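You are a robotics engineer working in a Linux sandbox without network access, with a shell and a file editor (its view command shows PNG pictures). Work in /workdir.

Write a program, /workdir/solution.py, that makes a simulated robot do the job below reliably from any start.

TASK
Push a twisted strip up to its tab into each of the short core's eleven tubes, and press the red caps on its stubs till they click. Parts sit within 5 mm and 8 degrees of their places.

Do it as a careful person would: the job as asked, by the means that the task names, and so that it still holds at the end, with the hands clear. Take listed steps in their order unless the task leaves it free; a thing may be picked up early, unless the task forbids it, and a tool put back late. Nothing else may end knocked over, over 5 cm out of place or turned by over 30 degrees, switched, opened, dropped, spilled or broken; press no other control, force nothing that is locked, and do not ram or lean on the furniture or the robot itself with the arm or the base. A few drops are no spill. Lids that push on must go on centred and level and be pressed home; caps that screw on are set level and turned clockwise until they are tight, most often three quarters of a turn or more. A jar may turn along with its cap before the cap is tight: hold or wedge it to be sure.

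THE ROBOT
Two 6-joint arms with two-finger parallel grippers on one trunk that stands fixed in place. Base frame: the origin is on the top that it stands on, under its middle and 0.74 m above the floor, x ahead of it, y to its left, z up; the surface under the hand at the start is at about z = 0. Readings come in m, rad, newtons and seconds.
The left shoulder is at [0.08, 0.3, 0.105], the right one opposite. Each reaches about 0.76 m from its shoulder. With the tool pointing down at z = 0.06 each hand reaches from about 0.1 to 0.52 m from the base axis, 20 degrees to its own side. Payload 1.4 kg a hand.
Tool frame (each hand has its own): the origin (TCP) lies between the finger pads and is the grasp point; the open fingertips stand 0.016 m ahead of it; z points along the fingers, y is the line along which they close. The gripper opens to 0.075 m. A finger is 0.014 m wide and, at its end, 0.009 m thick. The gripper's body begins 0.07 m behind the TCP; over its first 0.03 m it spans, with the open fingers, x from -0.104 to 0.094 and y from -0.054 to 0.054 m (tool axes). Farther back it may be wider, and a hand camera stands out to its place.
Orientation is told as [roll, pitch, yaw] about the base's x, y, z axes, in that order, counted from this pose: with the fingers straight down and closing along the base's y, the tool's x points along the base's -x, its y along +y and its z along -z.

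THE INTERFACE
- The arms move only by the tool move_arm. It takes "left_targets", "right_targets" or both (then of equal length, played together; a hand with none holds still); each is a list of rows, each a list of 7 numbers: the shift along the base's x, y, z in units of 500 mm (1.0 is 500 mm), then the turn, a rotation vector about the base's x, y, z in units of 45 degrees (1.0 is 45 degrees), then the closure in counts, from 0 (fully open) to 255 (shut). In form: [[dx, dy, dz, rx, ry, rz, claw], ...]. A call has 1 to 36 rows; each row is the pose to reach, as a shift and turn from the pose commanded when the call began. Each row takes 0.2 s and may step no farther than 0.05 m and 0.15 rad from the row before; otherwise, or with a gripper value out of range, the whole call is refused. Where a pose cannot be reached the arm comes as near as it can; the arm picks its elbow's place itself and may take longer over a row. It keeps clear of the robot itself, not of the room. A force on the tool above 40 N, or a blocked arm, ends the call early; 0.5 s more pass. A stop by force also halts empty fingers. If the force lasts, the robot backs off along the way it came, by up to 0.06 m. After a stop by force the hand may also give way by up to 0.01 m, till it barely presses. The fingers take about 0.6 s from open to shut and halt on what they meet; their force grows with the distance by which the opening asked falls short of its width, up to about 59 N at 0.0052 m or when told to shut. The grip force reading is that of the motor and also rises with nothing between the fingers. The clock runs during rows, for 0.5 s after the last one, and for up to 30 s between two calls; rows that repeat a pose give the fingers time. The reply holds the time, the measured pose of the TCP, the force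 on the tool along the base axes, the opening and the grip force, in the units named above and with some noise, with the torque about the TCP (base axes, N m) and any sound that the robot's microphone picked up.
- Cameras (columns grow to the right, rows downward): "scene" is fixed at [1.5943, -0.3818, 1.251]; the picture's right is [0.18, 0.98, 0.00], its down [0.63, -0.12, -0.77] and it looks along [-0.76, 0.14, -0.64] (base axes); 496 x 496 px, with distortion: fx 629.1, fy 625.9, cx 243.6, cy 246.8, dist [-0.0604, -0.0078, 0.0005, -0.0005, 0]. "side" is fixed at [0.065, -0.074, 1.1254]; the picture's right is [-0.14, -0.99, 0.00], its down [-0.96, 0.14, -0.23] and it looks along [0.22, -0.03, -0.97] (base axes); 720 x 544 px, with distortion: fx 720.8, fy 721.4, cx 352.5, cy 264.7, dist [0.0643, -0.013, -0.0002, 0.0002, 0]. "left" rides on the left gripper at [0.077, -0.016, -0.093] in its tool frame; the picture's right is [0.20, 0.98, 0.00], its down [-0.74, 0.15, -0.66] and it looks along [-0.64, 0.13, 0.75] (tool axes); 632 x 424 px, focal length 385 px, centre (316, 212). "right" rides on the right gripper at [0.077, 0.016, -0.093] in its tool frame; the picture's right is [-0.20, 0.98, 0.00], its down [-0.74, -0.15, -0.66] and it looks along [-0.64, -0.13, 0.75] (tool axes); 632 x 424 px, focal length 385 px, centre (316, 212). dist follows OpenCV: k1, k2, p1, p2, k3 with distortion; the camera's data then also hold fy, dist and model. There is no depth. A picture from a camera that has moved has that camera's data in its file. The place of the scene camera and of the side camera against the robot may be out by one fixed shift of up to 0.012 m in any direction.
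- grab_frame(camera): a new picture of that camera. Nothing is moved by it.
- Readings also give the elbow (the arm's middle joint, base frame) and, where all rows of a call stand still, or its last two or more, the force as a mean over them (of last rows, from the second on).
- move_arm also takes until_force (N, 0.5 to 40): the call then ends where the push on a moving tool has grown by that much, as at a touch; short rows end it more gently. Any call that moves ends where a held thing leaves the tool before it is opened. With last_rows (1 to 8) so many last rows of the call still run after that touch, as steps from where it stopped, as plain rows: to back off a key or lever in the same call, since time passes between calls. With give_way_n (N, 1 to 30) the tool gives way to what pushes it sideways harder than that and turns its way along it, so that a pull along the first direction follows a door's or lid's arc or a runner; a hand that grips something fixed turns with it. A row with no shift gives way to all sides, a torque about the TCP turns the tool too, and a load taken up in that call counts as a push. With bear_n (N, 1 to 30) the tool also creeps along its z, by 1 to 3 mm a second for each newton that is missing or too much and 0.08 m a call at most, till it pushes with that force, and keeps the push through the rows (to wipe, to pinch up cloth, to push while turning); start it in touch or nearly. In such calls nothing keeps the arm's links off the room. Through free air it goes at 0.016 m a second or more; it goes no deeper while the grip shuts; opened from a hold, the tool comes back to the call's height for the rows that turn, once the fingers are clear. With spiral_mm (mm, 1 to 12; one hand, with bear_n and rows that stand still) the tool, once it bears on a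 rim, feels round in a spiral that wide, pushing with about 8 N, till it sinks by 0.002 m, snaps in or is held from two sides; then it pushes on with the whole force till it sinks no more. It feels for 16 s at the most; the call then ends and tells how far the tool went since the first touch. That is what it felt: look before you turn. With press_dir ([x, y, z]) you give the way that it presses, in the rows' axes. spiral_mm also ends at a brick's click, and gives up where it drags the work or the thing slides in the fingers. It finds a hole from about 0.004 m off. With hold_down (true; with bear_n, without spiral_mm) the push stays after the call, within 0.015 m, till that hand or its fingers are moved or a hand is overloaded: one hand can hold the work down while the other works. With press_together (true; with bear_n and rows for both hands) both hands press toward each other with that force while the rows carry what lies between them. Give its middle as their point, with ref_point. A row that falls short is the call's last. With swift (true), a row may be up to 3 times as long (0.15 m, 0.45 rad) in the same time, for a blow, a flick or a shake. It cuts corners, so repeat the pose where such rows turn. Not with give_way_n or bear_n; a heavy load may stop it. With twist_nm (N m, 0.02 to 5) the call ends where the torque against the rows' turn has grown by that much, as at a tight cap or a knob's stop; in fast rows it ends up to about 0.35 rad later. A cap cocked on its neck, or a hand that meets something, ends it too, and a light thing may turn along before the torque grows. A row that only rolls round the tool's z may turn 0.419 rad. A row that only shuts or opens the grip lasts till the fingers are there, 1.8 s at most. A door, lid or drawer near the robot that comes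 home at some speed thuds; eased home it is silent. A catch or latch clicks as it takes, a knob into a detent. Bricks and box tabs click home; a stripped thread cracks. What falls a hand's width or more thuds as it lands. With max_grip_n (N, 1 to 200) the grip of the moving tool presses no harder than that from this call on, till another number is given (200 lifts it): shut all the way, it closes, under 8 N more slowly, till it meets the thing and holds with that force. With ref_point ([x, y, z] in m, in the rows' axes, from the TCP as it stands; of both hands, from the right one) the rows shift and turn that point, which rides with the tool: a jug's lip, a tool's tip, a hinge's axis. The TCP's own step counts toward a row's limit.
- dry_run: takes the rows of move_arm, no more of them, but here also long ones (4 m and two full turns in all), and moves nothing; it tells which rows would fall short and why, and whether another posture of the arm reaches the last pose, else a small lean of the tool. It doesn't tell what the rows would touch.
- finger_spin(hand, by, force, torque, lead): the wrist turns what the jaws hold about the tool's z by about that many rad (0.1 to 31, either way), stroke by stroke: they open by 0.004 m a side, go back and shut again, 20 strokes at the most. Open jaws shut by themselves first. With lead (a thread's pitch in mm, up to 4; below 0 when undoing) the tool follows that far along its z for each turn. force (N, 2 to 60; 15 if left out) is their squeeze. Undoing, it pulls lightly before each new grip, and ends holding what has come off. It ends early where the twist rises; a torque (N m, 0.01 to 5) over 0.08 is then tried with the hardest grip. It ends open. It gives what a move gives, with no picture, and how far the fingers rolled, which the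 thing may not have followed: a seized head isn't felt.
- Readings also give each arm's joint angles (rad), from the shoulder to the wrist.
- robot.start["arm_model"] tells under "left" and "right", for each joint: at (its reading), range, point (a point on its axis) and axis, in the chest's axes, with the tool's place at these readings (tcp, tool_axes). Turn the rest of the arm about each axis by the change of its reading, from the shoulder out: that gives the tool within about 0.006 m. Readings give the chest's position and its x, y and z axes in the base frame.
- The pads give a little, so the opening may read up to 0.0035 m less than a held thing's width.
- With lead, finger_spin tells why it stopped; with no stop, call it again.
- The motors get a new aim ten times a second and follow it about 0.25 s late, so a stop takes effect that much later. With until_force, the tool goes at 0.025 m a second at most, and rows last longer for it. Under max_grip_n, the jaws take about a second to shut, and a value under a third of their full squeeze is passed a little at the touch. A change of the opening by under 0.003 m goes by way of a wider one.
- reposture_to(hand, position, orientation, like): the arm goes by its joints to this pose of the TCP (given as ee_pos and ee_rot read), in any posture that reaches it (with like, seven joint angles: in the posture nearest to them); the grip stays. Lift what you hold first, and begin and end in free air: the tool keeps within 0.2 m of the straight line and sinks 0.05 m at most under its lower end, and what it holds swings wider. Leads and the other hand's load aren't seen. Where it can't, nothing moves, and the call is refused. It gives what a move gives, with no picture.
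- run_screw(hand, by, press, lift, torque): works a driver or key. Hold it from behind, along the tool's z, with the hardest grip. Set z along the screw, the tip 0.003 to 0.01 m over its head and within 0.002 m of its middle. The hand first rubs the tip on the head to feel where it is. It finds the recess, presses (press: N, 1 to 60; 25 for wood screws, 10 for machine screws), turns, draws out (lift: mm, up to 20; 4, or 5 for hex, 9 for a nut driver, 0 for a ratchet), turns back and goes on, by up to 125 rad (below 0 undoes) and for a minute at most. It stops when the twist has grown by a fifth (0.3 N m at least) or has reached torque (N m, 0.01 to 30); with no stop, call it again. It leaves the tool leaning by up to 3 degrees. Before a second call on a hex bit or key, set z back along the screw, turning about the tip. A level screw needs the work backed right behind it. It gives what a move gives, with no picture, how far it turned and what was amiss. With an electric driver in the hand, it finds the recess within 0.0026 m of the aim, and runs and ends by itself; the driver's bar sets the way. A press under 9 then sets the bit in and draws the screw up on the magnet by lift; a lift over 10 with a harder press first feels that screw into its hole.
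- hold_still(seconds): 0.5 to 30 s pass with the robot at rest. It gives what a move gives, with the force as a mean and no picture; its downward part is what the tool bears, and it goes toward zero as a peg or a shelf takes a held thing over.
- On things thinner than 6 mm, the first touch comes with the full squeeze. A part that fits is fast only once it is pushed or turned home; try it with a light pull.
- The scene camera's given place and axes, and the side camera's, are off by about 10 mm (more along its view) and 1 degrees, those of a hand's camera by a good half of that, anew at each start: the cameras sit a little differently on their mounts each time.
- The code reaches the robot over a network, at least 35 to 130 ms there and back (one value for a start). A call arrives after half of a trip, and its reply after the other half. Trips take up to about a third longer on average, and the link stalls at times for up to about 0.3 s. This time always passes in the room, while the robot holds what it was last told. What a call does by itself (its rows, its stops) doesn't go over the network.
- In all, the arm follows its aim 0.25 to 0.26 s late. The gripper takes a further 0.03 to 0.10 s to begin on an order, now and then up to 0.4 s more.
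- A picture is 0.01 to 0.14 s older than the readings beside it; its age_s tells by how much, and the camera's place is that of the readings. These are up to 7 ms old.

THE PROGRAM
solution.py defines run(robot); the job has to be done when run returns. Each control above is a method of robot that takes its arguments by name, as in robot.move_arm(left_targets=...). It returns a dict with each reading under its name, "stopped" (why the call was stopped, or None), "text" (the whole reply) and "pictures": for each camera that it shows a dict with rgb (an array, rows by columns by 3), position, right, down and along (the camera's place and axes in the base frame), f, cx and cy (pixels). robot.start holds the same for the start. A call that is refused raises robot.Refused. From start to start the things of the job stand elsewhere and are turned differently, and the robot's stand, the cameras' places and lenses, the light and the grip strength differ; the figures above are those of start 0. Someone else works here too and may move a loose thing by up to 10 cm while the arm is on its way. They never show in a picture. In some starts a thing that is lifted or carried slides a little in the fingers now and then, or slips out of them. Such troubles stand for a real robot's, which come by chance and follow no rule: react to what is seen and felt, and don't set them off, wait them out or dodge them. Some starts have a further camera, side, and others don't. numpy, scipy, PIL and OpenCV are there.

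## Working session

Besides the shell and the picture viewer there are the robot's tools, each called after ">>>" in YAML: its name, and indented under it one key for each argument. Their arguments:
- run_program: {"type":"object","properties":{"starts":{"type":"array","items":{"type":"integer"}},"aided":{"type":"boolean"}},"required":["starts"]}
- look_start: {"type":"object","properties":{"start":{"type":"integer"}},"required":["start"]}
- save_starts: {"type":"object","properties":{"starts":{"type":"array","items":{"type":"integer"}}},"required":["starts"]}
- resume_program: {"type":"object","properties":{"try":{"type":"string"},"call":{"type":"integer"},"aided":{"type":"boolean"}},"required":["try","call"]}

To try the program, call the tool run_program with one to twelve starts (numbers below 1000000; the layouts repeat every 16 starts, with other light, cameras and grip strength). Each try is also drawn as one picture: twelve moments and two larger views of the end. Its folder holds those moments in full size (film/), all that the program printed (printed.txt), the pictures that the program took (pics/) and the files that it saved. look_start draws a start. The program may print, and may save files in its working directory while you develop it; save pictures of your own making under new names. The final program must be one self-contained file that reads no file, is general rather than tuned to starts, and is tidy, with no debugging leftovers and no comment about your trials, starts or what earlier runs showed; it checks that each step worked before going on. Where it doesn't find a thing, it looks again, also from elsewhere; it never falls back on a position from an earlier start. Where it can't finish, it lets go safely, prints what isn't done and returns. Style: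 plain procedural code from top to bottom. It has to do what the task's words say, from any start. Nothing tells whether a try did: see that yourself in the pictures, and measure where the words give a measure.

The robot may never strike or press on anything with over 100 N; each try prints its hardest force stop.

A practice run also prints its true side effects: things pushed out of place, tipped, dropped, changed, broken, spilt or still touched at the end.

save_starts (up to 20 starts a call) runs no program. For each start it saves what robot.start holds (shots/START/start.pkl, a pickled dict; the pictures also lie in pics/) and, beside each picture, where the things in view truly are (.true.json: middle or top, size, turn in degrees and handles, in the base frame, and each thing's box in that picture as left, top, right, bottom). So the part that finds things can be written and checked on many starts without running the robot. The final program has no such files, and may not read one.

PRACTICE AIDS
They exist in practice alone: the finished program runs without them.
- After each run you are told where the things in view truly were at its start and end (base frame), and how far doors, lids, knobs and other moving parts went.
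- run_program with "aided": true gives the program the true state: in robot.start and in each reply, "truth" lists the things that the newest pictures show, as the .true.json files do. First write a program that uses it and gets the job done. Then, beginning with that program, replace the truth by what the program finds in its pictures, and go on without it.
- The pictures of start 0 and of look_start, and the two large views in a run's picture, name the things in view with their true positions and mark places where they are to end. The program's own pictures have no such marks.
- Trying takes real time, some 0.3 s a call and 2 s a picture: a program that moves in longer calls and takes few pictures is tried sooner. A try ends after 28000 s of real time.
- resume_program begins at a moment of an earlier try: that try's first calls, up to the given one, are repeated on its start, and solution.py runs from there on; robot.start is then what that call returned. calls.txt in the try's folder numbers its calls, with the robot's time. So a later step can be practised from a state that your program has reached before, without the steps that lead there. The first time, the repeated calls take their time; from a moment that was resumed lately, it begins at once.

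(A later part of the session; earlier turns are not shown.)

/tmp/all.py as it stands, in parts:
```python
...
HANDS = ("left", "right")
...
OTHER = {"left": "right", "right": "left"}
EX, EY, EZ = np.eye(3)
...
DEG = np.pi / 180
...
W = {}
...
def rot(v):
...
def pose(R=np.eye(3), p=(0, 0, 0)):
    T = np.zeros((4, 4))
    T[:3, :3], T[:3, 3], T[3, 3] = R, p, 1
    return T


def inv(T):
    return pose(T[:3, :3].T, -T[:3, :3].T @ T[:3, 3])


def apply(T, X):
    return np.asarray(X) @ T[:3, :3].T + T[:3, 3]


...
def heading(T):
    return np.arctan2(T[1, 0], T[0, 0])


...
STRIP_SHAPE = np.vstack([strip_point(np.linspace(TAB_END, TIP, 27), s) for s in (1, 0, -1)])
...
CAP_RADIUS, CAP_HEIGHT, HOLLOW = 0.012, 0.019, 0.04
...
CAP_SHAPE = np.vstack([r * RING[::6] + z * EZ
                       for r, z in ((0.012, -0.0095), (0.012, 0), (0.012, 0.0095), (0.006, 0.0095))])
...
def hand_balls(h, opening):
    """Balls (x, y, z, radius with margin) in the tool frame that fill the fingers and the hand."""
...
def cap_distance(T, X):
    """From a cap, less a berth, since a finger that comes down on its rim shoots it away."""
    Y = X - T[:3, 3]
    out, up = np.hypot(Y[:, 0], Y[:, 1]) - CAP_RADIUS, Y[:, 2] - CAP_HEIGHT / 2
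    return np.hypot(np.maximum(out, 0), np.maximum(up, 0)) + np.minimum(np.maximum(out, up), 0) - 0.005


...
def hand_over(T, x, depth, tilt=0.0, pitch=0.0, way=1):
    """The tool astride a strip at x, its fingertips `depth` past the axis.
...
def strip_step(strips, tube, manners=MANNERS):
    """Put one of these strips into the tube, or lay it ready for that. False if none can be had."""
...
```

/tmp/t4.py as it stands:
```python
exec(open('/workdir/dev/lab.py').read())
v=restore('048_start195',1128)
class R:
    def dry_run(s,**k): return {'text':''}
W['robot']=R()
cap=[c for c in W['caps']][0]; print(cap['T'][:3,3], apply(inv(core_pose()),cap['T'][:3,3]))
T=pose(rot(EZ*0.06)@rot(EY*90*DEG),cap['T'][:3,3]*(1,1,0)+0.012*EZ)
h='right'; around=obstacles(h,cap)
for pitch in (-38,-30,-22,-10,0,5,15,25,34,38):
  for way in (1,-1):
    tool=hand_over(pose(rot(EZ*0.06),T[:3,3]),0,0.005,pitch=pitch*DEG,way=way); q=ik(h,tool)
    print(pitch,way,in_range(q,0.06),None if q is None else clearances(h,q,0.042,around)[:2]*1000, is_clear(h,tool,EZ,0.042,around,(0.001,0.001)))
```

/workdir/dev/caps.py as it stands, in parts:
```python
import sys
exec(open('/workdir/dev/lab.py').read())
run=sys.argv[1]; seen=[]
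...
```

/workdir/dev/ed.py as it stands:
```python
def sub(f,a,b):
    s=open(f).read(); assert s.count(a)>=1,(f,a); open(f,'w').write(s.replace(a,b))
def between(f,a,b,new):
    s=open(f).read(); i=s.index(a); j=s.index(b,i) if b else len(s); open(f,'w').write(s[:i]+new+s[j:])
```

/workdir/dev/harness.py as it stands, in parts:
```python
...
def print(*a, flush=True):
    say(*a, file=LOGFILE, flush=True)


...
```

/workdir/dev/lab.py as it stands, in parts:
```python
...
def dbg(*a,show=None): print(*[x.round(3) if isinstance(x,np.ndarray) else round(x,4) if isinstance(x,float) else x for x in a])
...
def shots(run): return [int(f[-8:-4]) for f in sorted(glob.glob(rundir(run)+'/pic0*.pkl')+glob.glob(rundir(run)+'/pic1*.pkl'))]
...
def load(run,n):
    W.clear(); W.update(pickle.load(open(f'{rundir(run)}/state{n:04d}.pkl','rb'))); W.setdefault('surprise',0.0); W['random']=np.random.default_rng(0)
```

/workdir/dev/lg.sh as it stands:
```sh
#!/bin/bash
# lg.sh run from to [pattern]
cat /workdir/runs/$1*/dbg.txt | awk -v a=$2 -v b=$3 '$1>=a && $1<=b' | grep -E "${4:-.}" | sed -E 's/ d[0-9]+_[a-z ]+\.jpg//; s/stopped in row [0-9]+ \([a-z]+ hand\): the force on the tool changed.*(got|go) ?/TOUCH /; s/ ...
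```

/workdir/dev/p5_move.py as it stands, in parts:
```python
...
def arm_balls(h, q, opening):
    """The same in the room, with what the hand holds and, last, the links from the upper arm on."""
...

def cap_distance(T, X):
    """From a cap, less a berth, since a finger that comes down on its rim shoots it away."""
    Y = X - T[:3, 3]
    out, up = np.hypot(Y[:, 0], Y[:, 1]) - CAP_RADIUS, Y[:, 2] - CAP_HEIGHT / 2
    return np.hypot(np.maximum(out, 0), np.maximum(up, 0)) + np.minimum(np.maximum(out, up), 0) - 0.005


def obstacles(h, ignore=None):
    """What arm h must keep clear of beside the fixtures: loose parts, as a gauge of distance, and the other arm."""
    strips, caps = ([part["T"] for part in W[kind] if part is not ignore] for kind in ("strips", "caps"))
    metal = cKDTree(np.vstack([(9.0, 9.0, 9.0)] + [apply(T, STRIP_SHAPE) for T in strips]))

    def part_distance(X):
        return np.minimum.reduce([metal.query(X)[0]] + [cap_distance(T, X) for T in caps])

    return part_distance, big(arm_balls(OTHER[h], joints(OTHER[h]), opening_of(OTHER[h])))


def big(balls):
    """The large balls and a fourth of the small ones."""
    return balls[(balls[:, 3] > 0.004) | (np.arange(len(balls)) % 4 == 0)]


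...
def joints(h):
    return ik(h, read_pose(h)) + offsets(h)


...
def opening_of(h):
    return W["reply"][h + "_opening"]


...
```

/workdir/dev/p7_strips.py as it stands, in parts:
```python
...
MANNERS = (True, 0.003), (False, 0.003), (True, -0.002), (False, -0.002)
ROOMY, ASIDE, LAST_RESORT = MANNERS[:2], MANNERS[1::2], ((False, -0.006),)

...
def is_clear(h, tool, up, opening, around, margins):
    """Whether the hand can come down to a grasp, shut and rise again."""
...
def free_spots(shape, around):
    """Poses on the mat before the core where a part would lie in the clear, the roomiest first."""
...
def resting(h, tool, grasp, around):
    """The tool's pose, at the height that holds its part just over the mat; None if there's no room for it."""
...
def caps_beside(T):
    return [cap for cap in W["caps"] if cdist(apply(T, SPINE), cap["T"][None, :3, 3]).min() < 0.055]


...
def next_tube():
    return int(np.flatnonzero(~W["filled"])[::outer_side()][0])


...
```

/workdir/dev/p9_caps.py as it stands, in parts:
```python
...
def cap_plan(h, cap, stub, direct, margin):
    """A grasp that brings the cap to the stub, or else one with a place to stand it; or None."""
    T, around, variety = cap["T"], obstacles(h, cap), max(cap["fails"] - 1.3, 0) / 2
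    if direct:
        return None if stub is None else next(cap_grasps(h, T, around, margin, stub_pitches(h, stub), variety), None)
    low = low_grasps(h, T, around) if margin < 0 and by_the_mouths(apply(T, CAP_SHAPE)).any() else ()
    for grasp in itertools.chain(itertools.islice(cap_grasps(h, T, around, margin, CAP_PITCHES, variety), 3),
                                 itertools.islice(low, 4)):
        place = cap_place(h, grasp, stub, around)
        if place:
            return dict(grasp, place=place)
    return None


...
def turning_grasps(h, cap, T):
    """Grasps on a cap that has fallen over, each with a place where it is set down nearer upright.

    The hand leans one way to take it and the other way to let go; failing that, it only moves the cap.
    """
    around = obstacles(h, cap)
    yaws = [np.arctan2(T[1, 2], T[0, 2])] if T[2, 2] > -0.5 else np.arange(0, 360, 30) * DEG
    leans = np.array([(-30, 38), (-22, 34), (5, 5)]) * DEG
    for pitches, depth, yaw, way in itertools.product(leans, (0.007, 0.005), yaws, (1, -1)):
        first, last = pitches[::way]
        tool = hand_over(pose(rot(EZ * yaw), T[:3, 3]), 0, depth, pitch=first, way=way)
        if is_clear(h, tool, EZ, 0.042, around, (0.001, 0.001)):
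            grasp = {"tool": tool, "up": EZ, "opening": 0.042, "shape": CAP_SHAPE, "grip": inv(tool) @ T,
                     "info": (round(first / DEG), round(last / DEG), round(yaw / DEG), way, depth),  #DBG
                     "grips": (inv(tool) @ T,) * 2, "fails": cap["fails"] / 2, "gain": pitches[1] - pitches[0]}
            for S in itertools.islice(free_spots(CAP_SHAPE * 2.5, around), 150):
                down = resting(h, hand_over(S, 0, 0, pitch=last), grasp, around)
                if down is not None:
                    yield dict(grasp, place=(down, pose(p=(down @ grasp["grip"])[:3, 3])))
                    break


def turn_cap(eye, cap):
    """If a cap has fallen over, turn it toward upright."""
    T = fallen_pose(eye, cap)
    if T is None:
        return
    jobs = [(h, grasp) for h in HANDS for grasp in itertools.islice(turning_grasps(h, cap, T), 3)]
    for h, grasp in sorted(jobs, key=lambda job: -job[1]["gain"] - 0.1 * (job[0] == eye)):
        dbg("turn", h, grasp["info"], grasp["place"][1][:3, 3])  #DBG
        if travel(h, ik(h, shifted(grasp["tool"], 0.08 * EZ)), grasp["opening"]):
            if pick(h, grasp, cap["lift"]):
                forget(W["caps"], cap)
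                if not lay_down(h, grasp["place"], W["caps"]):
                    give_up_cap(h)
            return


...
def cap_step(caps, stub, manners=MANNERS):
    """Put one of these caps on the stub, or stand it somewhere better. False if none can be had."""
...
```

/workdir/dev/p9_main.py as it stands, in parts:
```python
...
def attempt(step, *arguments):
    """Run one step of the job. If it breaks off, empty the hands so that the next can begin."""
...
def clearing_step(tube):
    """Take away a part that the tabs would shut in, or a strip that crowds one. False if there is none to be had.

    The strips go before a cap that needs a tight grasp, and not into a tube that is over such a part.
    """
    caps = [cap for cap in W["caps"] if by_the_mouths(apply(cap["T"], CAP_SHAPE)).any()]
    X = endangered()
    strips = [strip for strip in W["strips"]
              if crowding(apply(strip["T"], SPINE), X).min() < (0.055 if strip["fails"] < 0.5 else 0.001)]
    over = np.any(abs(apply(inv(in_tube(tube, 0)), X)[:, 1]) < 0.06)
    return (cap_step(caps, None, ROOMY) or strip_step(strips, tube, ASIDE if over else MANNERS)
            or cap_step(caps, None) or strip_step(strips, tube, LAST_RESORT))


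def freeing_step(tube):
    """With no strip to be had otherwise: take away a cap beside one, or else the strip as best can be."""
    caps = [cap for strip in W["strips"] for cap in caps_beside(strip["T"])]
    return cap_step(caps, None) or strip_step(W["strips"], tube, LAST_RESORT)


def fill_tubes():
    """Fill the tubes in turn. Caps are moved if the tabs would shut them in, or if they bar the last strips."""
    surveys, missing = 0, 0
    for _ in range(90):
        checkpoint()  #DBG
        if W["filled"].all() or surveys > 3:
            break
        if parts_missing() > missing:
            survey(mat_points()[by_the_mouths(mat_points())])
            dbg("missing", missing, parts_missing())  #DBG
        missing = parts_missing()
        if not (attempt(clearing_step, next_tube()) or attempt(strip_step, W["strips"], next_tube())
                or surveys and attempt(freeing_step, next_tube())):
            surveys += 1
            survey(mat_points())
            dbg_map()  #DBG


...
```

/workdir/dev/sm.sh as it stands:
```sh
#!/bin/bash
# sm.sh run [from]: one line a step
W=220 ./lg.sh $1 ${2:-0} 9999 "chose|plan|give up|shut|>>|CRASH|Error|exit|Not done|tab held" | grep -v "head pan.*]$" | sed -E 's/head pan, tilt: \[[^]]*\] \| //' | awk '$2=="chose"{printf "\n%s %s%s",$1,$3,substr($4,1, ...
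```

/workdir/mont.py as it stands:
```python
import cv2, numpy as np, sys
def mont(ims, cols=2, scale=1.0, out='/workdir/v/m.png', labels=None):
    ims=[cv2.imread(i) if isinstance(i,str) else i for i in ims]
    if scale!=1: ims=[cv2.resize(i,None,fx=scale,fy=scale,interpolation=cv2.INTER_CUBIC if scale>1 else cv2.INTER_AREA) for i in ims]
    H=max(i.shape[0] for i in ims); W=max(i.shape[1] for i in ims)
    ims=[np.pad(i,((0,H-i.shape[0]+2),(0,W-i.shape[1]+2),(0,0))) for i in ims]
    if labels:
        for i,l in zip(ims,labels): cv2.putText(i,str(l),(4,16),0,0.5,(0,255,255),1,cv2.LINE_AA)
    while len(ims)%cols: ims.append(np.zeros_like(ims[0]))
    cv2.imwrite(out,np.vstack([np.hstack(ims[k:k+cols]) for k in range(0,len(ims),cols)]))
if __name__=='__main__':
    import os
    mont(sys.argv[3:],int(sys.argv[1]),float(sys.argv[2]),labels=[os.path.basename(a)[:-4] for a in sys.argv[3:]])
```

View /workdir/v/m.png

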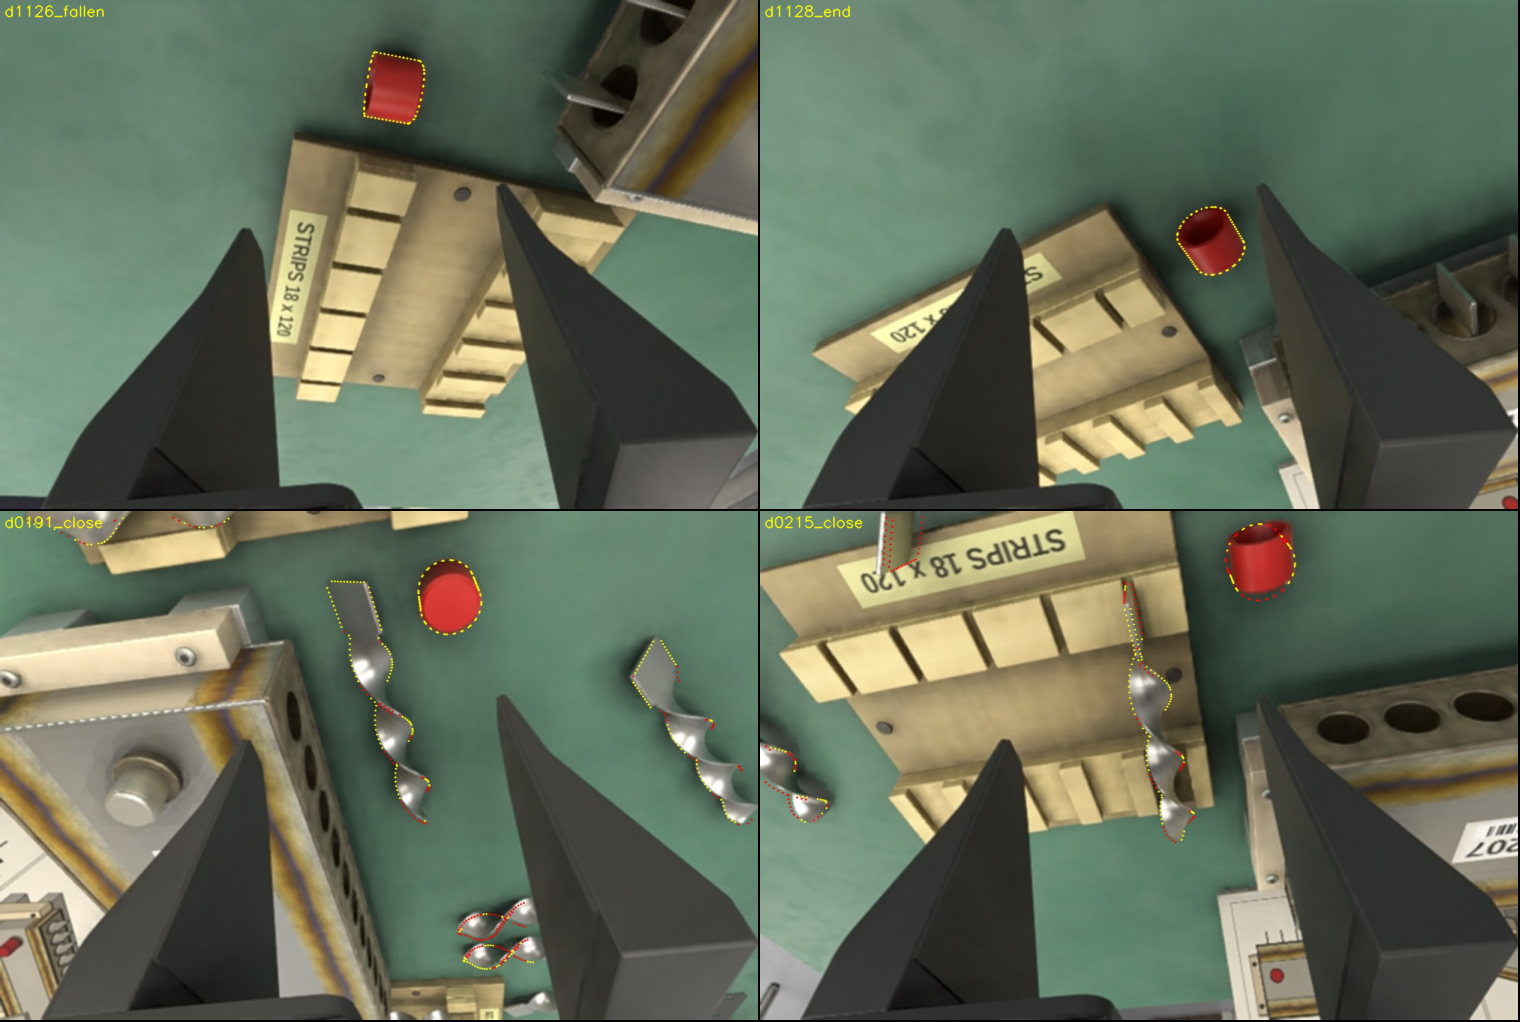

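```bash
cd /workdir/dev; cat > /tmp/t5.py <<'EOF'
exec(open('/workdir/dev/lab.py').read())
# clearance from caps of every strip grasp that was planned, and whether a cap then moved
import re
for d in sorted(glob.glob('/workdir/runs/04[678]_start*'))[int(sys.argv[1])::2]:
    run=d.split('/')[-1]; L=open(d+'/dbg.txt').read().split('\n'); S=shots(run); last=None
    for i,l in enumerate(L):
        w=l.split()
        if len(w)<3: continue
        if w[1]=='chose': h=w[3] if w[2]!='cap' else None
        if w[1] in('close','scan'): last=w
        if w[1]=='plan' and h and '(' in l:
            x,tilt,pitch,way,depth,op,_=eval(l[l.index('('):l.index(')')+1])
            p=np.array(eval(last[4])); yaw,roll=float(last[5]),float(last[6]); n=int(w[0])
            nxt=[s for s in S if s>n]
            e=pickle.load(open(f'{d}/pic{max(s for s in S if s<=n):04d}.pkl','rb')); W.clear(); W.update(e['W'])
            T=pose(rot(EZ*yaw*DEG),p); tool=hand_over(T,x,depth,tilt*DEG,pitch*DEG,way); B=hand_balls(h,op); X=apply(tool,B[:,:3])
            caps=[c['T'] for c in W['caps']]
            if not caps: continue
            cl=[np.min(cap_distance(C,X)+0.005-B[:,3]) for C in caps]; k=int(np.argmin(cl))
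            if cl[k]<0.02:
                after=None
                for s in nxt[:25]:
                    tr=pickle.load(open(f'{d}/pic{s:04d}.pkl','rb'))['truth'] or []
                    c=[t for t in tr if t['name'][0]=='r' and np.linalg.norm(np.array(t['centre'])-caps[k][:3,3])<0.03]
                    if c: after=(round(1000*float(np.linalg.norm((np.array(c[0]['centre'])-caps[k][:3,3])[:2]))),c[0]['tilt']); break
                sh=[m.split()[2:] for m in L[i:i+6] if ' shut ' in m]
                print(run,n,(x,tilt,pitch,way),'clear %.1f'%(1000*cl[k]),'after',after,sh[0][-1] if sh else None,flush=True)
EOF
(python /tmp/t5.py 0 > /tmp/o0.txt 2>&1 &); python /tmp/t5.py 1 > /tmp/o1.txt 2>&1; sleep 5; cat /tmp/o0.txt /tmp/o1.txt | sort -k8 -n | cut -c1-150
```

```text
046_start152 103 (0.023, 8, 5, -1) clear -6.0 after (2, 0) [1.3,-0.8,-8.3,-0.1,1.1,-0.1]
046_start154 139 (-0.063, 0, 35, -1) clear -4.5 after None [-1.6,-2.5,-2.0,-0.3,0.9,0.8]
047_start186 74 (-0.063, 0, 35, -1) clear -0.4 after (9, 0) None
048_start202 128 (-0.063, 0, 35, -1) clear -0.1 after None [-4.7,2.3,-4.7,-0.2,-0.3,0.2]
047_start186 140 (-0.063, -8, 35, -1) clear 0.0 after (12, 0) [-3.3,1.3,-3.1,-0.5,-0.3,0.4]
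047_start179 204 (-0.063, -24, 15, -1) clear 0.1 after (18, 0) [-0.1,6.4,-5.7,-2.2,0.1,0.7]
047_start188 119 (-0.063, -32, 15, -1) clear 0.7 after (7, 0) [-0.3,0.8,-1.5,-0.1,-0.0,0.4]
048_start195 195 (-0.063, -24, 15, 1) clear 1.0 after (5, 90) [-1.6,-7.6,-5.0,1.5,-0.2,-0.7]
047_start186 94 (-0.063, 8, 5, 1) clear 3.5 after (8, 0) [0.1,0.6,-3.2,0.2,-0.0,-0.0]
046_start159 502 (-0.063, 24, 15, -1) clear 4.4 after (9, 0) [-4.3,-2.4,-4.6,0.5,-0.2,-0.1]
047_start184 219 (0.027, -8, 15, 1) clear 4.5 after (4, 0) [-3.6,1.4,-7.6,0.1,-0.4,-0.2]
046_start154 245 (-0.063, 8, 15, 1) clear 4.9 after (13, 0) [-1.1,-0.1,-1.2,0.2,-0.1,0.1]
048_start202 145 (-0.063, 8, 15, 1) clear 5.1 after (9, 0) [-1.1,0.6,-4.1,0.1,-0.0,-0.1]
046_start153 592 (-0.018, 0, -3, 1) clear 6.6 after (6, 0) [0.7,-0.9,-5.1,-0.4,-0.0,-0.0]
047_start184 437 (-0.022, 0, 15, -1) clear 6.7 after (2, 0) [-1.0,-0.4,-3.1,-0.0,-0.2,0.1]
048_start200 250 (0.025, 0, 5, 1) clear 7.0 after (3, 0) [0.5,-1.7,-1.2,0.3,-0.1,0.0]
048_start194 174 (-0.063, 0, 35, 1) clear 8.2 after (2, 0) [-3.4,1.2,-3.1,-0.5,-0.6,0.1]
048_start205 503 (-0.063, 0, 35, -1) clear 8.2 after (1, 0) [-2.8,0.5,-4.1,-0.2,0.1,-0.1]
047_start181 71 (-0.063, 32, 15, 1) clear 8.3 after (7, 0) [-4.3,3.0,-7.7,-0.6,0.3,0.3]
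048_start194 615 (-0.063, 0, 25, -1) clear 9.2 after None [-0.2,1.1,-1.4,0.2,0.1,-0.0]
047_start184 765 (-0.063, 0, 25, 1) clear 10.8 after (2, 0) [-1.6,-0.3,-2.3,-0.2,-0.3,0.3]
047_start181 598 (-0.063, -8, 5, 1) clear 10.9 after (5, 0) [0.8,1.5,-3.7,-0.4,-0.1,0.1]
048_start198 1255 (-0.063, 32, -3, 1) clear 11.1 after (17, 0) None
048_start192 260 (-0.063, 32, 15, 1) clear 11.3 after (4, 0) [-2.9,2.8,-4.8,-0.8,-0.2,-0.2]
048_start203 312 (-0.063, 24, 5, -1) clear 11.6 after (4, 0) [-0.7,-4.4,-5.6,1.3,0.0,-0.3]
046_start154 171 (-0.063, 0, 5, 1) clear 11.7 after None [-0.164,0.227,0.539,-0.378,0.414,-0.14]
048_start197 338 (-0.063, -8, 5, 1) clear 12.3 after (9, 0) [-0.9,0.2,-5.8,-0.0,-0.0,-0.4]
046_start149 358 (-0.063, -8, 5, 1) clear 12.4 after (9, 0) [-0.3,0.2,-6.3,0.1,-0.1,0.1]
046_start165 367 (-0.063, -8, 5, 1) clear 12.7 after (9, 0) [-1.5,0.9,-5.0,0.2,0.0,0.1]
046_start157 796 (0.035, 0, 15, -1) clear 14.7 after (4, 0) [-0.592,-0.471,-0.795,-0.162,-0.344,-0.269]
046_start163 62 (-0.02, -8, 15, 1) clear 14.8 after (7, 0) [-0.5,0.6,-2.9,-0.4,-0.4,0.4]
046_start145 56 (0.029, -40, -3, 1) clear 15.3 after (1, 0) None
046_start157 771 (-0.063, 0, 15, -1) clear 15.5 after (3, 0) [-0.8,0.3,-5.0,-0.1,-0.0,0.1]
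046_start157 513 (0.019, 0, -3, 1) clear 16.3 after (4, 0) [0.3,-0.4,-1.8,0.0,0.1,0.0]
046_start148 555 (-0.063, 8, 5, 1) clear 16.4 after (9, 0) [-0.807,0.97,-0.871,-0.397,-0.081,-0.064]
048_start202 639 (-0.063, -8, 15, 1) clear 18.6 after (11, 0) [-1.4,0.9,-4.3,0.1,0.0,0.5]
048_start198 1264 (-0.063, 24, -3, 1) clear 18.8 after (17, 0) [-0.4,4.3,-9.1,-1.0,-0.1,-0.2]
046_start165 388 (-0.063, -8, 15, 1) clear 19.3 after (9, 0) [-1.8,0.1,-4.1,0.2,0.2,0.0]
048_start194 242 (-0.063, 16, 15, 1) clear 19.8 after (5, 0) [-1.5,2.2,-4.9,-0.2,-0.3,-0.1]
048_start206 525 (-0.063, 24, 5, 1) clear 20.0 after (3, 0) [-0.8,4.2,-4.8,-1.3,0.2,1.0]
```

```bash
cd /workdir/dev; cat > /tmp/e1.py <<'EOF'
from ed import sub, between
between("p5_move.py", "def cap_distance(T, X):", "def big(", '''def cap_distance(T, X):
    Y = X - T[:3, 3]
    out, up = np.hypot(Y[:, 0], Y[:, 1]) - CAP_RADIUS, Y[:, 2] - CAP_HEIGHT / 2
    return np.hypot(np.maximum(out, 0), np.maximum(up, 0)) + np.minimum(np.maximum(out, up), 0)


def obstacles(h, ignore=None, berth=0.008):
    """What arm h must keep clear of beside the fixtures: loose parts, as a gauge of distance, and the other arm.

    Caps get a wider berth, since a finger that comes down on a rim tips the cap over or shoots it away.
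    """
    strips, caps = ([part["T"] for part in W[kind] if part is not ignore] for kind in ("strips", "caps"))
    metal = cKDTree(np.vstack([(9.0, 9.0, 9.0)] + [apply(T, STRIP_SHAPE) for T in strips]))

    def part_distance(X):
        return np.minimum.reduce([metal.query(X)[0]] + [cap_distance(T, X) - berth for T in caps])

    return part_distance, big(arm_balls(OTHER[h], joints(OTHER[h]), opening_of(OTHER[h])))


''')
sub("p7_strips.py", "((False, -0.006),)", "((False, -0.007),)")
sub("p9_caps.py", "obstacles(h, cap), max(", "obstacles(h, cap, 0.003), max(")
sub("p9_main.py", "or cap_step(caps, None) or strip_step(strips, tube, LAST_RESORT))", "or cap_step(caps, None) or over and freeing_step(strips, tube))")
between("p9_main.py", "def freeing_step(tube):", "def fill_tubes", '''def freeing_step(strips, tube):
    """With none of these strips to be had otherwise: take away a cap beside one, or else a strip as best can be."""
    caps = [cap for strip in strips for cap in caps_beside(strip["T"])]
    return cap_step(caps, None) or strip_step(strips, tube, LAST_RESORT)


''')
sub("p9_main.py", "attempt(freeing_step, next_tube())", "attempt(freeing_step, W[\"strips\"], next_tube())")
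between("p9_caps.py", '''    The hand leans one way to take it''', "def turn_cap", '''    The hand leans one way to take it and the other way to let go. Failing that it only moves the cap,
    which it may then take by the ends as well.
    """
    around = obstacles(h, cap, 0.003)
    yaws = [np.arctan2(T[1, 2], T[0, 2])] if T[2, 2] > -0.5 else np.arange(0, 360, 30) * DEG
    leans = np.array([(-30, 38, 0), (-22, 34, 0)] + [(a, a, across) for across in (0, 90) for a in (5, 20, 35)]) * DEG
    fits = (0.007, 0.042), (0.005, 0.042), (0.004, 0.034)
    for (*pitches, across), (depth, opening), yaw, way in itertools.product(leans, fits, yaws, (1, -1)):
        first, last = pitches[::way]
        tool = hand_over(pose(rot(EZ * (yaw + across)), T[:3, 3]), 0, depth, pitch=first, way=way)
        if is_clear(h, tool, EZ, opening, around, (0.001, 0.001)):
            grasp = {"tool": tool, "up": EZ, "opening": opening, "shape": CAP_SHAPE, "grip": inv(tool) @ T,
                     "info": (round(first / DEG), round(last / DEG), round(yaw / DEG), round(across / DEG), way, depth),  #DBG
                     "grips": (inv(tool) @ T,) * 2, "fails": cap["fails"] / 2, "gain": pitches[1] - pitches[0]}
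            for S in itertools.islice(free_spots(CAP_SHAPE * 2.5, around), 150):
                down = resting(h, hand_over(S, 0, 0, pitch=last), grasp, around)
                if down is not None:
                    yield dict(grasp, place=(down, pose(p=(down @ grasp["grip"])[:3, 3])))
                    break


''')
EOF
PYTHONPATH=.:$PYTHONPATH python /tmp/e1.py; cat >> /tmp/t4.py <<'EOF'
t=time.time()
for h in HANDS:
  for g in itertools.islice(turning_grasps(h,cap,T),3): print(h,g['info'],g['place'][1][:3,3],heading(g['place'][0]@g['grip']@pose(rot(-EY*90*DEG)))/DEG)
print(time.time()-t)
EOF
python /tmp/t4.py | tail -7; python build.py;  (timeout 500 python fake2.py 0 1 2 3 4 5 6 7 > /tmp/f1.txt 2>&1 &); timeout 500 python fake2.py 8 9 10 11 12 13 14 15 > /tmp/f2.txt 2>&1; sleep 25; sed -E 's/\^\[\[[^a-zA-Z]*\]\]/^/g' /tmp/f1.txt /tmp/f2.txt | cut -c1-250
```

```text
34 -1 False [  -24.485 15276.054] False
38 1 True [   -0.782 15390.336] False
38 -1 False [  -24.714 15272.521] False
right (20, 20, 3, 0, 1, 0.004) [ 0.269 -0.091  0.012] -4.659004727977081
right (5, 5, 3, 90, 1, 0.005) [ 0.228 -0.12   0.012] -88.96085595417685
right (5, 5, 3, 90, -1, 0.005) [ 0.26  -0.008  0.012] 87.49028223384674
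0.6840858459472656
0 [ 0.36  -0.106] R^ R R R R R Le rs- L ln L ln L ls- R | 15 s 19 []
1 [ 0.36  -0.073] rn-^ R R R R R Le L Re re- Le ls- R ls- R | 26 s 18 []
2 [ 0.36  -0.056] re-^ Re R R Re L L L L Re le- Re R^ | 14 s 6 []
3 [ 0.36  -0.056] ln^ ln-^ rs- rs ls- lcap(40, 0)^ rcap(10, 90) re^ R R Re R L Le L R rs- L le- Re ln L | 46 s 24 []
4 [ 0.36  -0.006] lcap(40, 0)^ L^ rn-^ L L L L L R R R rs- R survey rcap(10, 30) rn-^ rs- R^ | 20 s 14 []
5 [0.31  0.094] ln^ ln le le L L L L Le Le R R ln L re- Re survey lcap(10, -90) ln Le | 101 s 43 []
6 [ 0.36  -0.156] R^ rs-^ rn-^ Re R R R R^ R ls R L ls- R le- Re | 16 s 19 []
7 [ 0.36  -0.156] rs^ rs-^ R^ R R R R R R rn R L Le ls- R | 33 s 54 []
8 [ 0.31  -0.106] rn^ R le-^ Re rs-^ R R R R L L rs- R ln- R ln- R | 23 s 42 []
9 [0.36  0.144] ls^ ls^ L Le L L L L L R R R survey lcap(10, -45) rn R | 44 s 103 []
10 [ 0.31  -0.106] rs^ rs rcap(20, 15) rcap(0, 75) R^ R^ R R R rs- R L L ln- ln L le- Re rn R | 103 s 96 []
11 [ 0.36  -0.057] R^ R R R R^ L L L rn- L rs- L ln Le | 19 s 52 []
12 [0.36  0.077] L^ ln- L ln Le ln L ln- Le R R R R rs- R survey lcap(10, 0) ls- R | 37 s 49 []
13 [ 0.36  -0.189] rcap(40, 0)^ rs-^ rn^ R R R R R R rs- R ls R ls R le- Le re- Re | 57 s 61 []
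14 [ 0.36  -0.006] L^ L L L L R R L R ln ls R ln Re | 37 s 34 []
15 [0.36  0.044] rn-^ L L Le L Le L R Le rs- R rn R survey lcap(10, -45) R | 19 s 16 []
```

```bash
cd /workdir/dev; cat build.py; sed -n 90,140p harness.py; grep -E "checkpoint" ../runs/048_start195/dbg.txt | awk '$1>1060 && $1<1130{print $1}'; ./sm.sh 048_start198 | cut -c1-200 | tail -24
```

```text
import sys,glob,re
src=''.join(open(f).read() for f in sorted(glob.glob('/workdir/dev/p[0-9]*_*.py')))
if len(sys.argv)>1 and sys.argv[1]=='final':
    out=''.join(l for l in src.splitlines(True) if '#DBG' not in l)
else:
    resume=sys.argv[1] if len(sys.argv)>1 and sys.argv[1]!='-' else ''
    entry=sys.argv[2] if len(sys.argv)>2 else 'work()'
    extra=open(sys.argv[3]).read() if len(sys.argv)>3 else ''
    out=src+open('/workdir/dev/harness.py').read()+f'\nRESUME={resume!r}\nENTRY={entry!r}\n'+extra
open('/workdir/solution.py','w').write(out)
compile(out,'solution.py','exec')
                keep["reply"] = {a: b for a, b in keep["reply"].items() if a != "pictures"}
                pickle.dump(dict(c=k["camera"], p=p, W=keep, truth=out.get("truth")), open(f"pic{D['n']:04d}.pkl", "wb"))
            elif name != "dry_run":
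                extra = [l for l in out["text"].split("\n") if not l.startswith(("left", "right", "chest", "head", "time_s", "truth", "stops so far")) or "reach" in l]
                if extra:
                    print(D["n"], "  >>", " | ".join(extra)[:260], flush=True)
            return out
        return f


main = run


def run(robot):
    try:
        if RESUME:
            saved = pickle.load(open(RESUME.split("@")[0], "rb"))
            W.update(saved.get("W", saved), robot=Spy(robot), reply=robot.start)
            W.setdefault("random", np.random.default_rng(1))
            W.setdefault("clicked", [False, False])
            D["n"] = int(RESUME.split("@")[1] if "@" in RESUME else RESUME[-8:-4])
            exec(ENTRY)
        else:
            main(Spy(robot))
    except SystemExit:
        print("exit")
    except Exception:
        print(traceback.format_exc()[-900:])
        say("CRASH")
    checkpoint(True)
1073
1075
1077
1079
1081
1083
1091
1120
1128
406 10l* NoneNone
739 10r (-0.063,0,5,1,0.003,0.015,-2) 0.0011 s
778 9l* (0.046,0,5,-1,0.007,0.027,48) 0.0082
802 9r (-0.063,0,15,1,0.007,0.034,71) 0.0219 s s
846 8r (-0.063,0,15,1,0.001,0.014,-1) 0.0009 s
878 7r (-0.063,8,15,-1,0.001,0.029,39) 0.0008
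901 7r (-0.006,8,25,1,0.007,0.027,-6) 0.0098
919 7r (-0.063,0,15,1,0.005,0.014,-1) 0.0011 s s
958 6r (-0.063,-16,15,1,0.001,0.026,-31) 0.0009 s
989 5r (-0.063,0,15,1,0.005,0.032,-49) 0.0012 s s
1041 4l* (-0.063,0,25,-1,0.007,0.018,10) 0.001
1061 4r (-0.063,0,15,1,0.005,0.014,-1) 0.0008 s
1094 3l* (-0.063,0,5,1,0.003,0.014,1) 0.0009
1109 3r
1117 3l* (-0.063,16,15,-1,0.003,0.026,31) 0.0007
1134 3r (-0.063,-8,15,1,0.005,0.017,-6) 0.001 s s
1179 2l* (-0.021,0,5,1,0.007,0.027,-73) 0.0081
1201 2l* (-0.063,8,15,1,0.007,0.035,-85) 0.0224 s s
1249 1r (-0.063,32,-3,1,0.003,0.02,13) [1259 TOUCH  ]
1261 1r (-0.063,24,-3,1,0.001,0.023,23) [1270 TOUCH  ] 0.0005 s
1300 0l* (-0.063,16,5,-1,0.001,0.03,41) 0.0012
1318 0r (-0.063,0,15,1,0.005,0.014,-1) 0.0015 s
1378 cap0 (20,15,0.046,0.0)False 0.0226 [1400 heard: snap ]
1406 cap1 (10,30,0.046,0.0)False 0.0224 [1429 heard: snap ]
```

```bash
cd /workdir/dev; ./sm.sh 048_start198 | cut -c1-200 | head -9; W=130 ./lg.sh 048_start198 50 745 | head -70;  awk '{print $4}' ../runs/048_start198/calls.txt | head -740 | sort | uniq -c; python build.py /workdir/runs/048_start195/state1120.pkl 'cap_stubs(); report()'
```

```text
56 10r (-0.063,0,-3,1,0.005,0.014,0) 0.0015 [79 TOUCH  ] GIVEUP@105 True [111 TOUCH  ]
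155 10r* NoneNone
186 10r* NoneNone
244 10r* NoneNone
286 10r* (-0.063,-24,15,1,0.005,0.021,17) 0.001
327 10r* (0.025,0,5,-1,0.007,0.027,-46) 0.0078
352 10r* NoneNone
406 10l* NoneNone
56   strip [0.281,-0.597,0.009] -145.1 70.34 237 True 
56   strip [0.344,-0.472,0.03] 1.265 -0.07946 246 True 
56   strip [0.343,-0.406,0.03] 0.7849 0.6123 237 False 
56   strip [0.256,-0.282,0.01] -128.3 0.6814 233 True 
56   strip [0.209,0.022,0.01] -44.52 47.08 175 True 
56   strip [0.269,-0.1,0.011] 179.8 46.84 249 True 
56   strip [0.336,0.198,0.03] 0.02351 2.597 263 True 
56   strip [0.336,0.132,0.03] -0.2167 4.923 277 True 
56   strip [0.3,0.027,0.014] 84.94 11.09 243 True 
56   strip [0.348,0.301,0.013] -103.1 9.556 237 True 
56   strip [0.282,0.324,0.009] 117.7 -73.35 260 True 
56   cap [0.211,-0.417,0.01] True 
56   cap [0.177,-0.151,0.01] True 
56 sim 162.0 real 313 cpu 52
56 chose 10 right [0.3,0.027,0.014] 84.94 11.09 False 
60 close True 236.3 [0.304,0.028,0.016] 86.04 -0.1058
60 plan 0.0006936 (-0.063, 0, -3, 1, 0.005, 0.014, 0) False 
65 down -0.6551 [-0.325,0.416,0.024] [-1.3, -1.4, 0.2] 
66 at grasp [0.691,-0.195,0.318,-0.007,-0.062,0.361] 
67 shut 0.0015 53.3 True [0.867,-0.4,0.318,-0.009,-0.065,0.362] 
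68 roll -24 
72 wide 0.4628 0.2771 
72 grip 0.8112 0.4628 1 [4.3,-0.7,4.1,2.1,-1.9,-0.3] [-0.029,0.317,0.138]
72 off 134.8 3.493 8.642 
75 grip 0.8415 0.5606 1 [3.4,-1.0,3.9,3.9,-1.2,-0.9] [-0.029,0.319,0.145]
75 off 134.7 0.359 1.757 
78 grip 0.8025 0.5202 1 [-0.321,-0.317,-0.391,-0.175,0.923,-0.547] [-0.061,0.318,0.144]
78 enter True 102.1 3.269 3.448 [-4.2, 1.5, 1.7] 
79   >> TOUCH 
79 in 53.95 89.91 0.0012 [1.0, 0.7, 0.2] 
81 grip 0.912 0.507 1 [-0.1,-0.4,-0.2,1.7,-0.8,-0.6] [-0.031,0.319,0.143]
81 off 132.6 6.793 3.819 
86 grip 0.9145 0.5531 1 [-0.0,-0.2,-0.3,1.5,-0.9,-0.4] [-0.03,0.318,0.144]
86 off 133.2 0.05817 0.689 
89 grip 0.8409 0.5905 1 [-0.527,0.165,-0.654,0.102,-0.048,-0.106] [-0.066,0.318,0.145]
89 enter True 96.76 0.2838 1.038 [-0.4, 1.6, -0.6] 
90 in 57.96 63.79 0.0012 [-6.0, 2.6, 3.1] 
92 grip 0.9076 0.5141 1 [-0.1,0.0,0.0,1.2,0.1,-0.1] [-0.036,0.319,0.144]
92 off 126.9 0.7742 1.248 
96 grip 0.8308 0.6018 1 [-0.1,-0.1,-0.4,-2.0,0.2,-0.3] [-0.068,0.316,0.145]
96 enter True 95.08 2.049 0.8387 [-0.5, 0.1, -0.1] 
97 in 57.7 63.57 0.0013 [-3.2, 0.3, -1.3] 
99 grip 0.8614 0.5341 1 [-0.488,-0.199,0.404,0.35,0.447,-0.202] [-0.034,0.318,0.144]
99 off 128.8 0.5634 0.5624 
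103 grip 0.815 0.6022 1 [0.3,0.0,-0.9,-1.5,-0.2,-0.2] [-0.068,0.317,0.145]
103 enter True 95.2 1.909 1.225 [-1.4, -1.1, -1.4] 
104 in 57.49 63.46 0.0013 [-4.2, 0.0, -0.2] 
105 give up True [0.198,-0.292,0.051] 
111   >> TOUCH 
127 tab True 0.4183 [2.7,1.9,-1.3,86.2,0.0,-0.0] []
129 tab True 0.5949 [-44.9,-1.9,-1.4,-23.7,0.0,-0.0] []
131 tab True 0.3024 [-47.2,2.0,-1.4,24.7,0.0,0.0] []
131 sim 311.8 real 556 cpu 97
155 chose 10 right [0.273,-0.307,0.013] -11.68 -5.281 True 
157 close True 171.7 [0.272,-0.304,0.015] -10.71 -6.663
175 plan -0.001239 None None 
175 sim 324.5 real 614 cpu 117
186 chose 10 right [0.272,-0.304,0.015] -10.71 -6.663 True 
188 close True 157.9 [0.272,-0.304,0.016] -10.69 -7.371
220 plan -0.001049 None None 
220 sim 348.5 real 669 cpu 138
244 chose 10 right [0.272,-0.304,0.016] -10.69 -7.371 True 
246 close True 172.3 [0.271,-0.304,0.016] -11.01 -6.227
279 plan -0.0005737 None None 
279 sim 378.2 real 735 cpu 161
286 chose 10 right [0.271,-0.304,0.016] -11.01 -6.227 True 
288 close True 159.1 [0.271,-0.303,0.016] -10.92 -6.711
302 plan -0.0005921 (-0.063, -24, 15, 1, 0.005, 0.021, 17) True 
306 down -0.3721 [0.575,0.67,-0.407] [0.3, 1.3, 0.4] 
307 at grasp [-0.058,0.356,-0.06,-0.181,0.03,0.158] 
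    564 dry_run
     52 grab_frame
    124 move_arm
```

>>> resume_program:
  try: "runs/048_start195"
  call: 1120
  aided: true

```text
start 195: the program ran to its end; ended at 2071 s after 236 calls; force stops 0; side effects: none; picture: runs/049_start195/film.png
truly, at the start (base frame, m): tabbed strip middle [0.282, 0.034, 0.009], turned 175.0 degrees; tabbed strip middle [0.257, 0.003, 0.009], turned -18.0 degrees; tabbed strip middle [0.285, 0.257, 0.027], turned -24.0 degrees; tabbed strip middle [0.344, 0.415, 0.009], turned -33.0 degrees; tabbed strip middle [0.191, 0.168, 0.009], turned -149.0 degrees; tabbed strip middle [0.359, 0.162, 0.03], turned 0.0 degrees; tabbed strip middle [0.359, -0.274, 0.03], turned 0.0 degrees; tabbed strip middle [0.207, -0.321, 0.013], turned 146.0 degrees; tabbed strip middle [0.221, -0.136, 0.01], turned -63.0 degrees; tabbed strip middle [0.322, -0.163, 0.009], turned 91.0 degrees; tabbed strip middle [0.325, -0.483, 0.01], turned -9.0 degrees; red dust cap middle [0.339, -0.087, 0.01], turned -2.0 degrees; red dust cap middle [0.293, -0.222, 0.01], turned 101.0 degrees; leaflet middle [0.632, -0.05, 0.133], turned -89.0 degrees
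truly, at the end (base frame, m): tabbed strip middle [0.409, -0.027, 0.042], turned 0.0 degrees; tabbed strip middle [0.171, 0.017, 0.009], turned 96.0 degrees; tabbed strip middle [0.291, 0.114, 0.009], turned 1.0 degrees; tabbed strip middle [0.409, -0.055, 0.043], turned 0.0 degrees; tabbed strip middle [0.369, 0.027, 0.042], turned 2.0 degrees; tabbed strip middle [0.409, -0.083, 0.043], turned 0.0 degrees; tabbed strip middle [0.409, -0.195, 0.043], turned 1.0 degrees; tabbed strip middle [0.206, -0.088, 0.009], turned -89.0 degrees; tabbed strip middle [0.185, -0.118, 0.009], turned 86.0 degrees; tabbed strip middle [0.241, -0.171, 0.009], turned 92.0 degrees; tabbed strip middle [0.312, -0.132, 0.025], turned -10.0 degrees; red dust cap middle [0.59, 0.2, 0.012], turned 120.0 degrees; red dust cap middle [0.415, -0.19, 0.081], turned 78.0 degrees; leaflet middle [0.632, -0.05, 0.133], turned -89.0 degrees
```

```bash
cd /workdir/dev; W=200 ./lg.sh 049_start195 1120 1400 | head -50; python - <<'EOF'
import pickle,glob
f=sorted(glob.glob('/workdir/runs/049_start195/pic1*.pkl'))
for g in f[:2]:
    print(g[-11:],[(t['name'][0],t['centre']) for t in pickle.load(open(g,'rb'))['truth']])
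EOF
```

```text
1120 sim 1673.2 real 868 cpu 1
1120 chose cap 1 right [0.295,-0.22,0.01] False 
1122 close False 0.4965 [0.296,-0.221,0.01] 0 0
1124 scan False 0.5235 [0.295,-0.221,0.01] 0 0
1124 plan 4.337e-18 None None 
1126 fallen 0.3378 0.9733 0.02725 [0.295,-0.219,0.011] [0.996,0.087,-0.006] [([0.59, 0.2, 0.012], 90), ([0.291, -0.221, 0.012], 90)]
1128 end 1 0.06705 [-1.1,2.1,1.1,-0.8,-0.1,0.0]
1130 turn right (20, 20, 5, 0, 1, 0.004) [0.263,0.032,0.012] 
1135 down -2.391 [1.4,-0.0,0.0] [0.0, 0.5, 1.5] 
1136 at grasp [1.3,-0.4,3.4,-0.1,0.4,-0.0] 
1137 shut 0.0224 56.3 True [1.3,-0.4,3.5,-0.0,0.6,-0.0] 
1142 down -0.8797 [-0.745,0.211,0.0] [-0.1, -0.4, 5.3] 
1143 laid [0.263,0.032,0.012] 0 0 0.0224 
1145 sim 1710.3 real 900 cpu 11
1145 chose cap 1 right [0.263,0.032,0.012] False 
1147 close False 0.51 [0.266,0.03,0.01] 0 0
1149 scan False 0.51 [0.266,0.03,0.01] 0 0
1149 plan 4.337e-18 None None 
1151 fallen 0.5405 1 0.02035 [0.263,0.03,0.013] [1.0,0.01,0.001] [([0.59, 0.2, 0.012], 90), ([0.257, 0.027, 0.012], 90)]
1153 end 1 0.05818 [1.0,-1.0,1.6,-0.1,-0.1,0.0]
1153 turn right (5, 5, 1, 0, 1, 0.007) [0.276,0.007,0.012] 
1158 down 0.02142 [0.154,0.574,0.0] [-0.2, -0.8, 3.5] 
1159 at grasp [0.221,0.683,-0.244,-0.331,0.132,0.084] 
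1160 shut 0.0224 55.9 True [0.6,1.2,-0.3,-0.5,0.1,-0.1] 
1167 down -0.1542 [-0.7,1.7,0.0] [0.0, 0.4, 3.9] 
1168 laid [0.276,0.007,0.012] 0 0 0.0224 
1170 sim 1748.7 real 934 cpu 22
1170 chose cap 1 right [0.276,0.007,0.012] False 
1172 close True 0.7397 [0.276,0.009,0.01] -2.981e-05 -0.1597
1172 plan 0.000738 (10, 15, 0.046, 0.0) False 
1177 down -0.2184 [1.8,0.5,0.0] [0.1, -0.5, 1.0] 
1178 at grasp [-0.586,-0.095,0.723,-0.063,0.002,-0.361] 
1179 shut 0.0226 56.2 True [-0.482,0.152,0.503,-0.06,0.06,-0.362] 
1188 cap grip 2 (array([-1.5, -3. ]), np.float32(1.2974845), np.float32(3.0312603)) 0.6579 0.5192 [-1.8,0.3,4.1,-0.1,-0.0,-0.0] [([0.59, 0.2, 0.012], 90), ([0.412, -0.19, 0.115], 90)]
1188 cap side 0.2792
1192 over [-0.7,0.4,1.9] 
1193 sunk [-0.1,-0.6,-1.3] [0.6, -0.2, 17.7] 
1200 cap grip 2 (array([-1., -3.]), np.float32(1.2803601), np.float32(2.8084943)) 0.7838 0.6154 [0.053,-0.278,-0.192,-0.082,-0.013,0.0] [([0.59, 0.2, 0.012], 90), ([0.414, -0.19, 0.111], 90)]
1200 cap side 0.2826
1204 over [0.1,-0.7,3.1] 
1205 sunk [0.1,0.2,-1.3] [0.7, 0.3, 16.4] 
1206   >> the right tool went since the first touch: [-0.002, 0.0009, 0.0003]
1212 cap grip 2 (array([-1.5, -3. ]), np.float32(1.2297007), np.float32(2.8489358)) 0.75 0.66 [-0.737,0.263,0.841,-0.074,0.088,-0.0] [([0.59, 0.2, 0.012], 90), ([0.414, -0.189, 0.112], 90)]
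1212 cap side 0.2722
1216 over [0.6,0.1,2.1] 
1217 sunk [0.02,0.159,-0.647] [-0.6, -1.1, 17.2] 
1218   >> the right tool went since the first touch: [-0.0019, 0.0008, 0.0003]
1223 cap grip 2 (array([-2., -3.]), np.float32(1.2429867), np.float32(2.7813036)) 0.8571 0.76 [-0.122,0.131,0.155,-0.081,0.081,-0.0] [([0.59, 0.2, 0.012], 90), ([0.415, -0.19, 0.112], 90)]
1223 cap side 0.2738
1227 over [-0.0,0.3,2.6] 
pic1122.pkl [('t', [0.409, -0.027, 0.042]), ('t', [0.171, 0.017, 0.009]), ('t', [0.291, 0.114, 0.009]), ('t', [0.409, -0.055, 0.043]), ('t', [0.369, 0.029, 0.042]), ('t', [0.409, -0.083, 0.043]), ('t', [0.409, -0.195, 0.043]), ('t', [0.206, -0.088, 0.009]), ('t', [0.185, -0.118, 0.009]), ('t', [0.241, -0.171, 0.009]), ('t', [0.312, -0.132, 0.025]), ('r', [0.59, 0.2, 0.012]), ('r', [0.291, -0.221, 0.012]), ('l', [0.632, -0.05, 0.133])]
pic1124.pkl [('t', [0.409, -0.027, 0.042]), ('t', [0.171, 0.017, 0.009]), ('t', [0.291, 0.114, 0.009]), ('t', [0.409, -0.055, 0.043]), ('t', [0.369, 0.029, 0.042]), ('t', [0.409, -0.083, 0.043]), ('t', [0.409, -0.195, 0.043]), ('t', [0.206, -0.088, 0.009]), ('t', [0.185, -0.118, 0.009]), ('t', [0.241, -0.171, 0.009]), ('t', [0.312, -0.132, 0.025]), ('r', [0.59, 0.2, 0.012]), ('r', [0.291, -0.221, 0.012]), ('l', [0.632, -0.05, 0.133])]
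```

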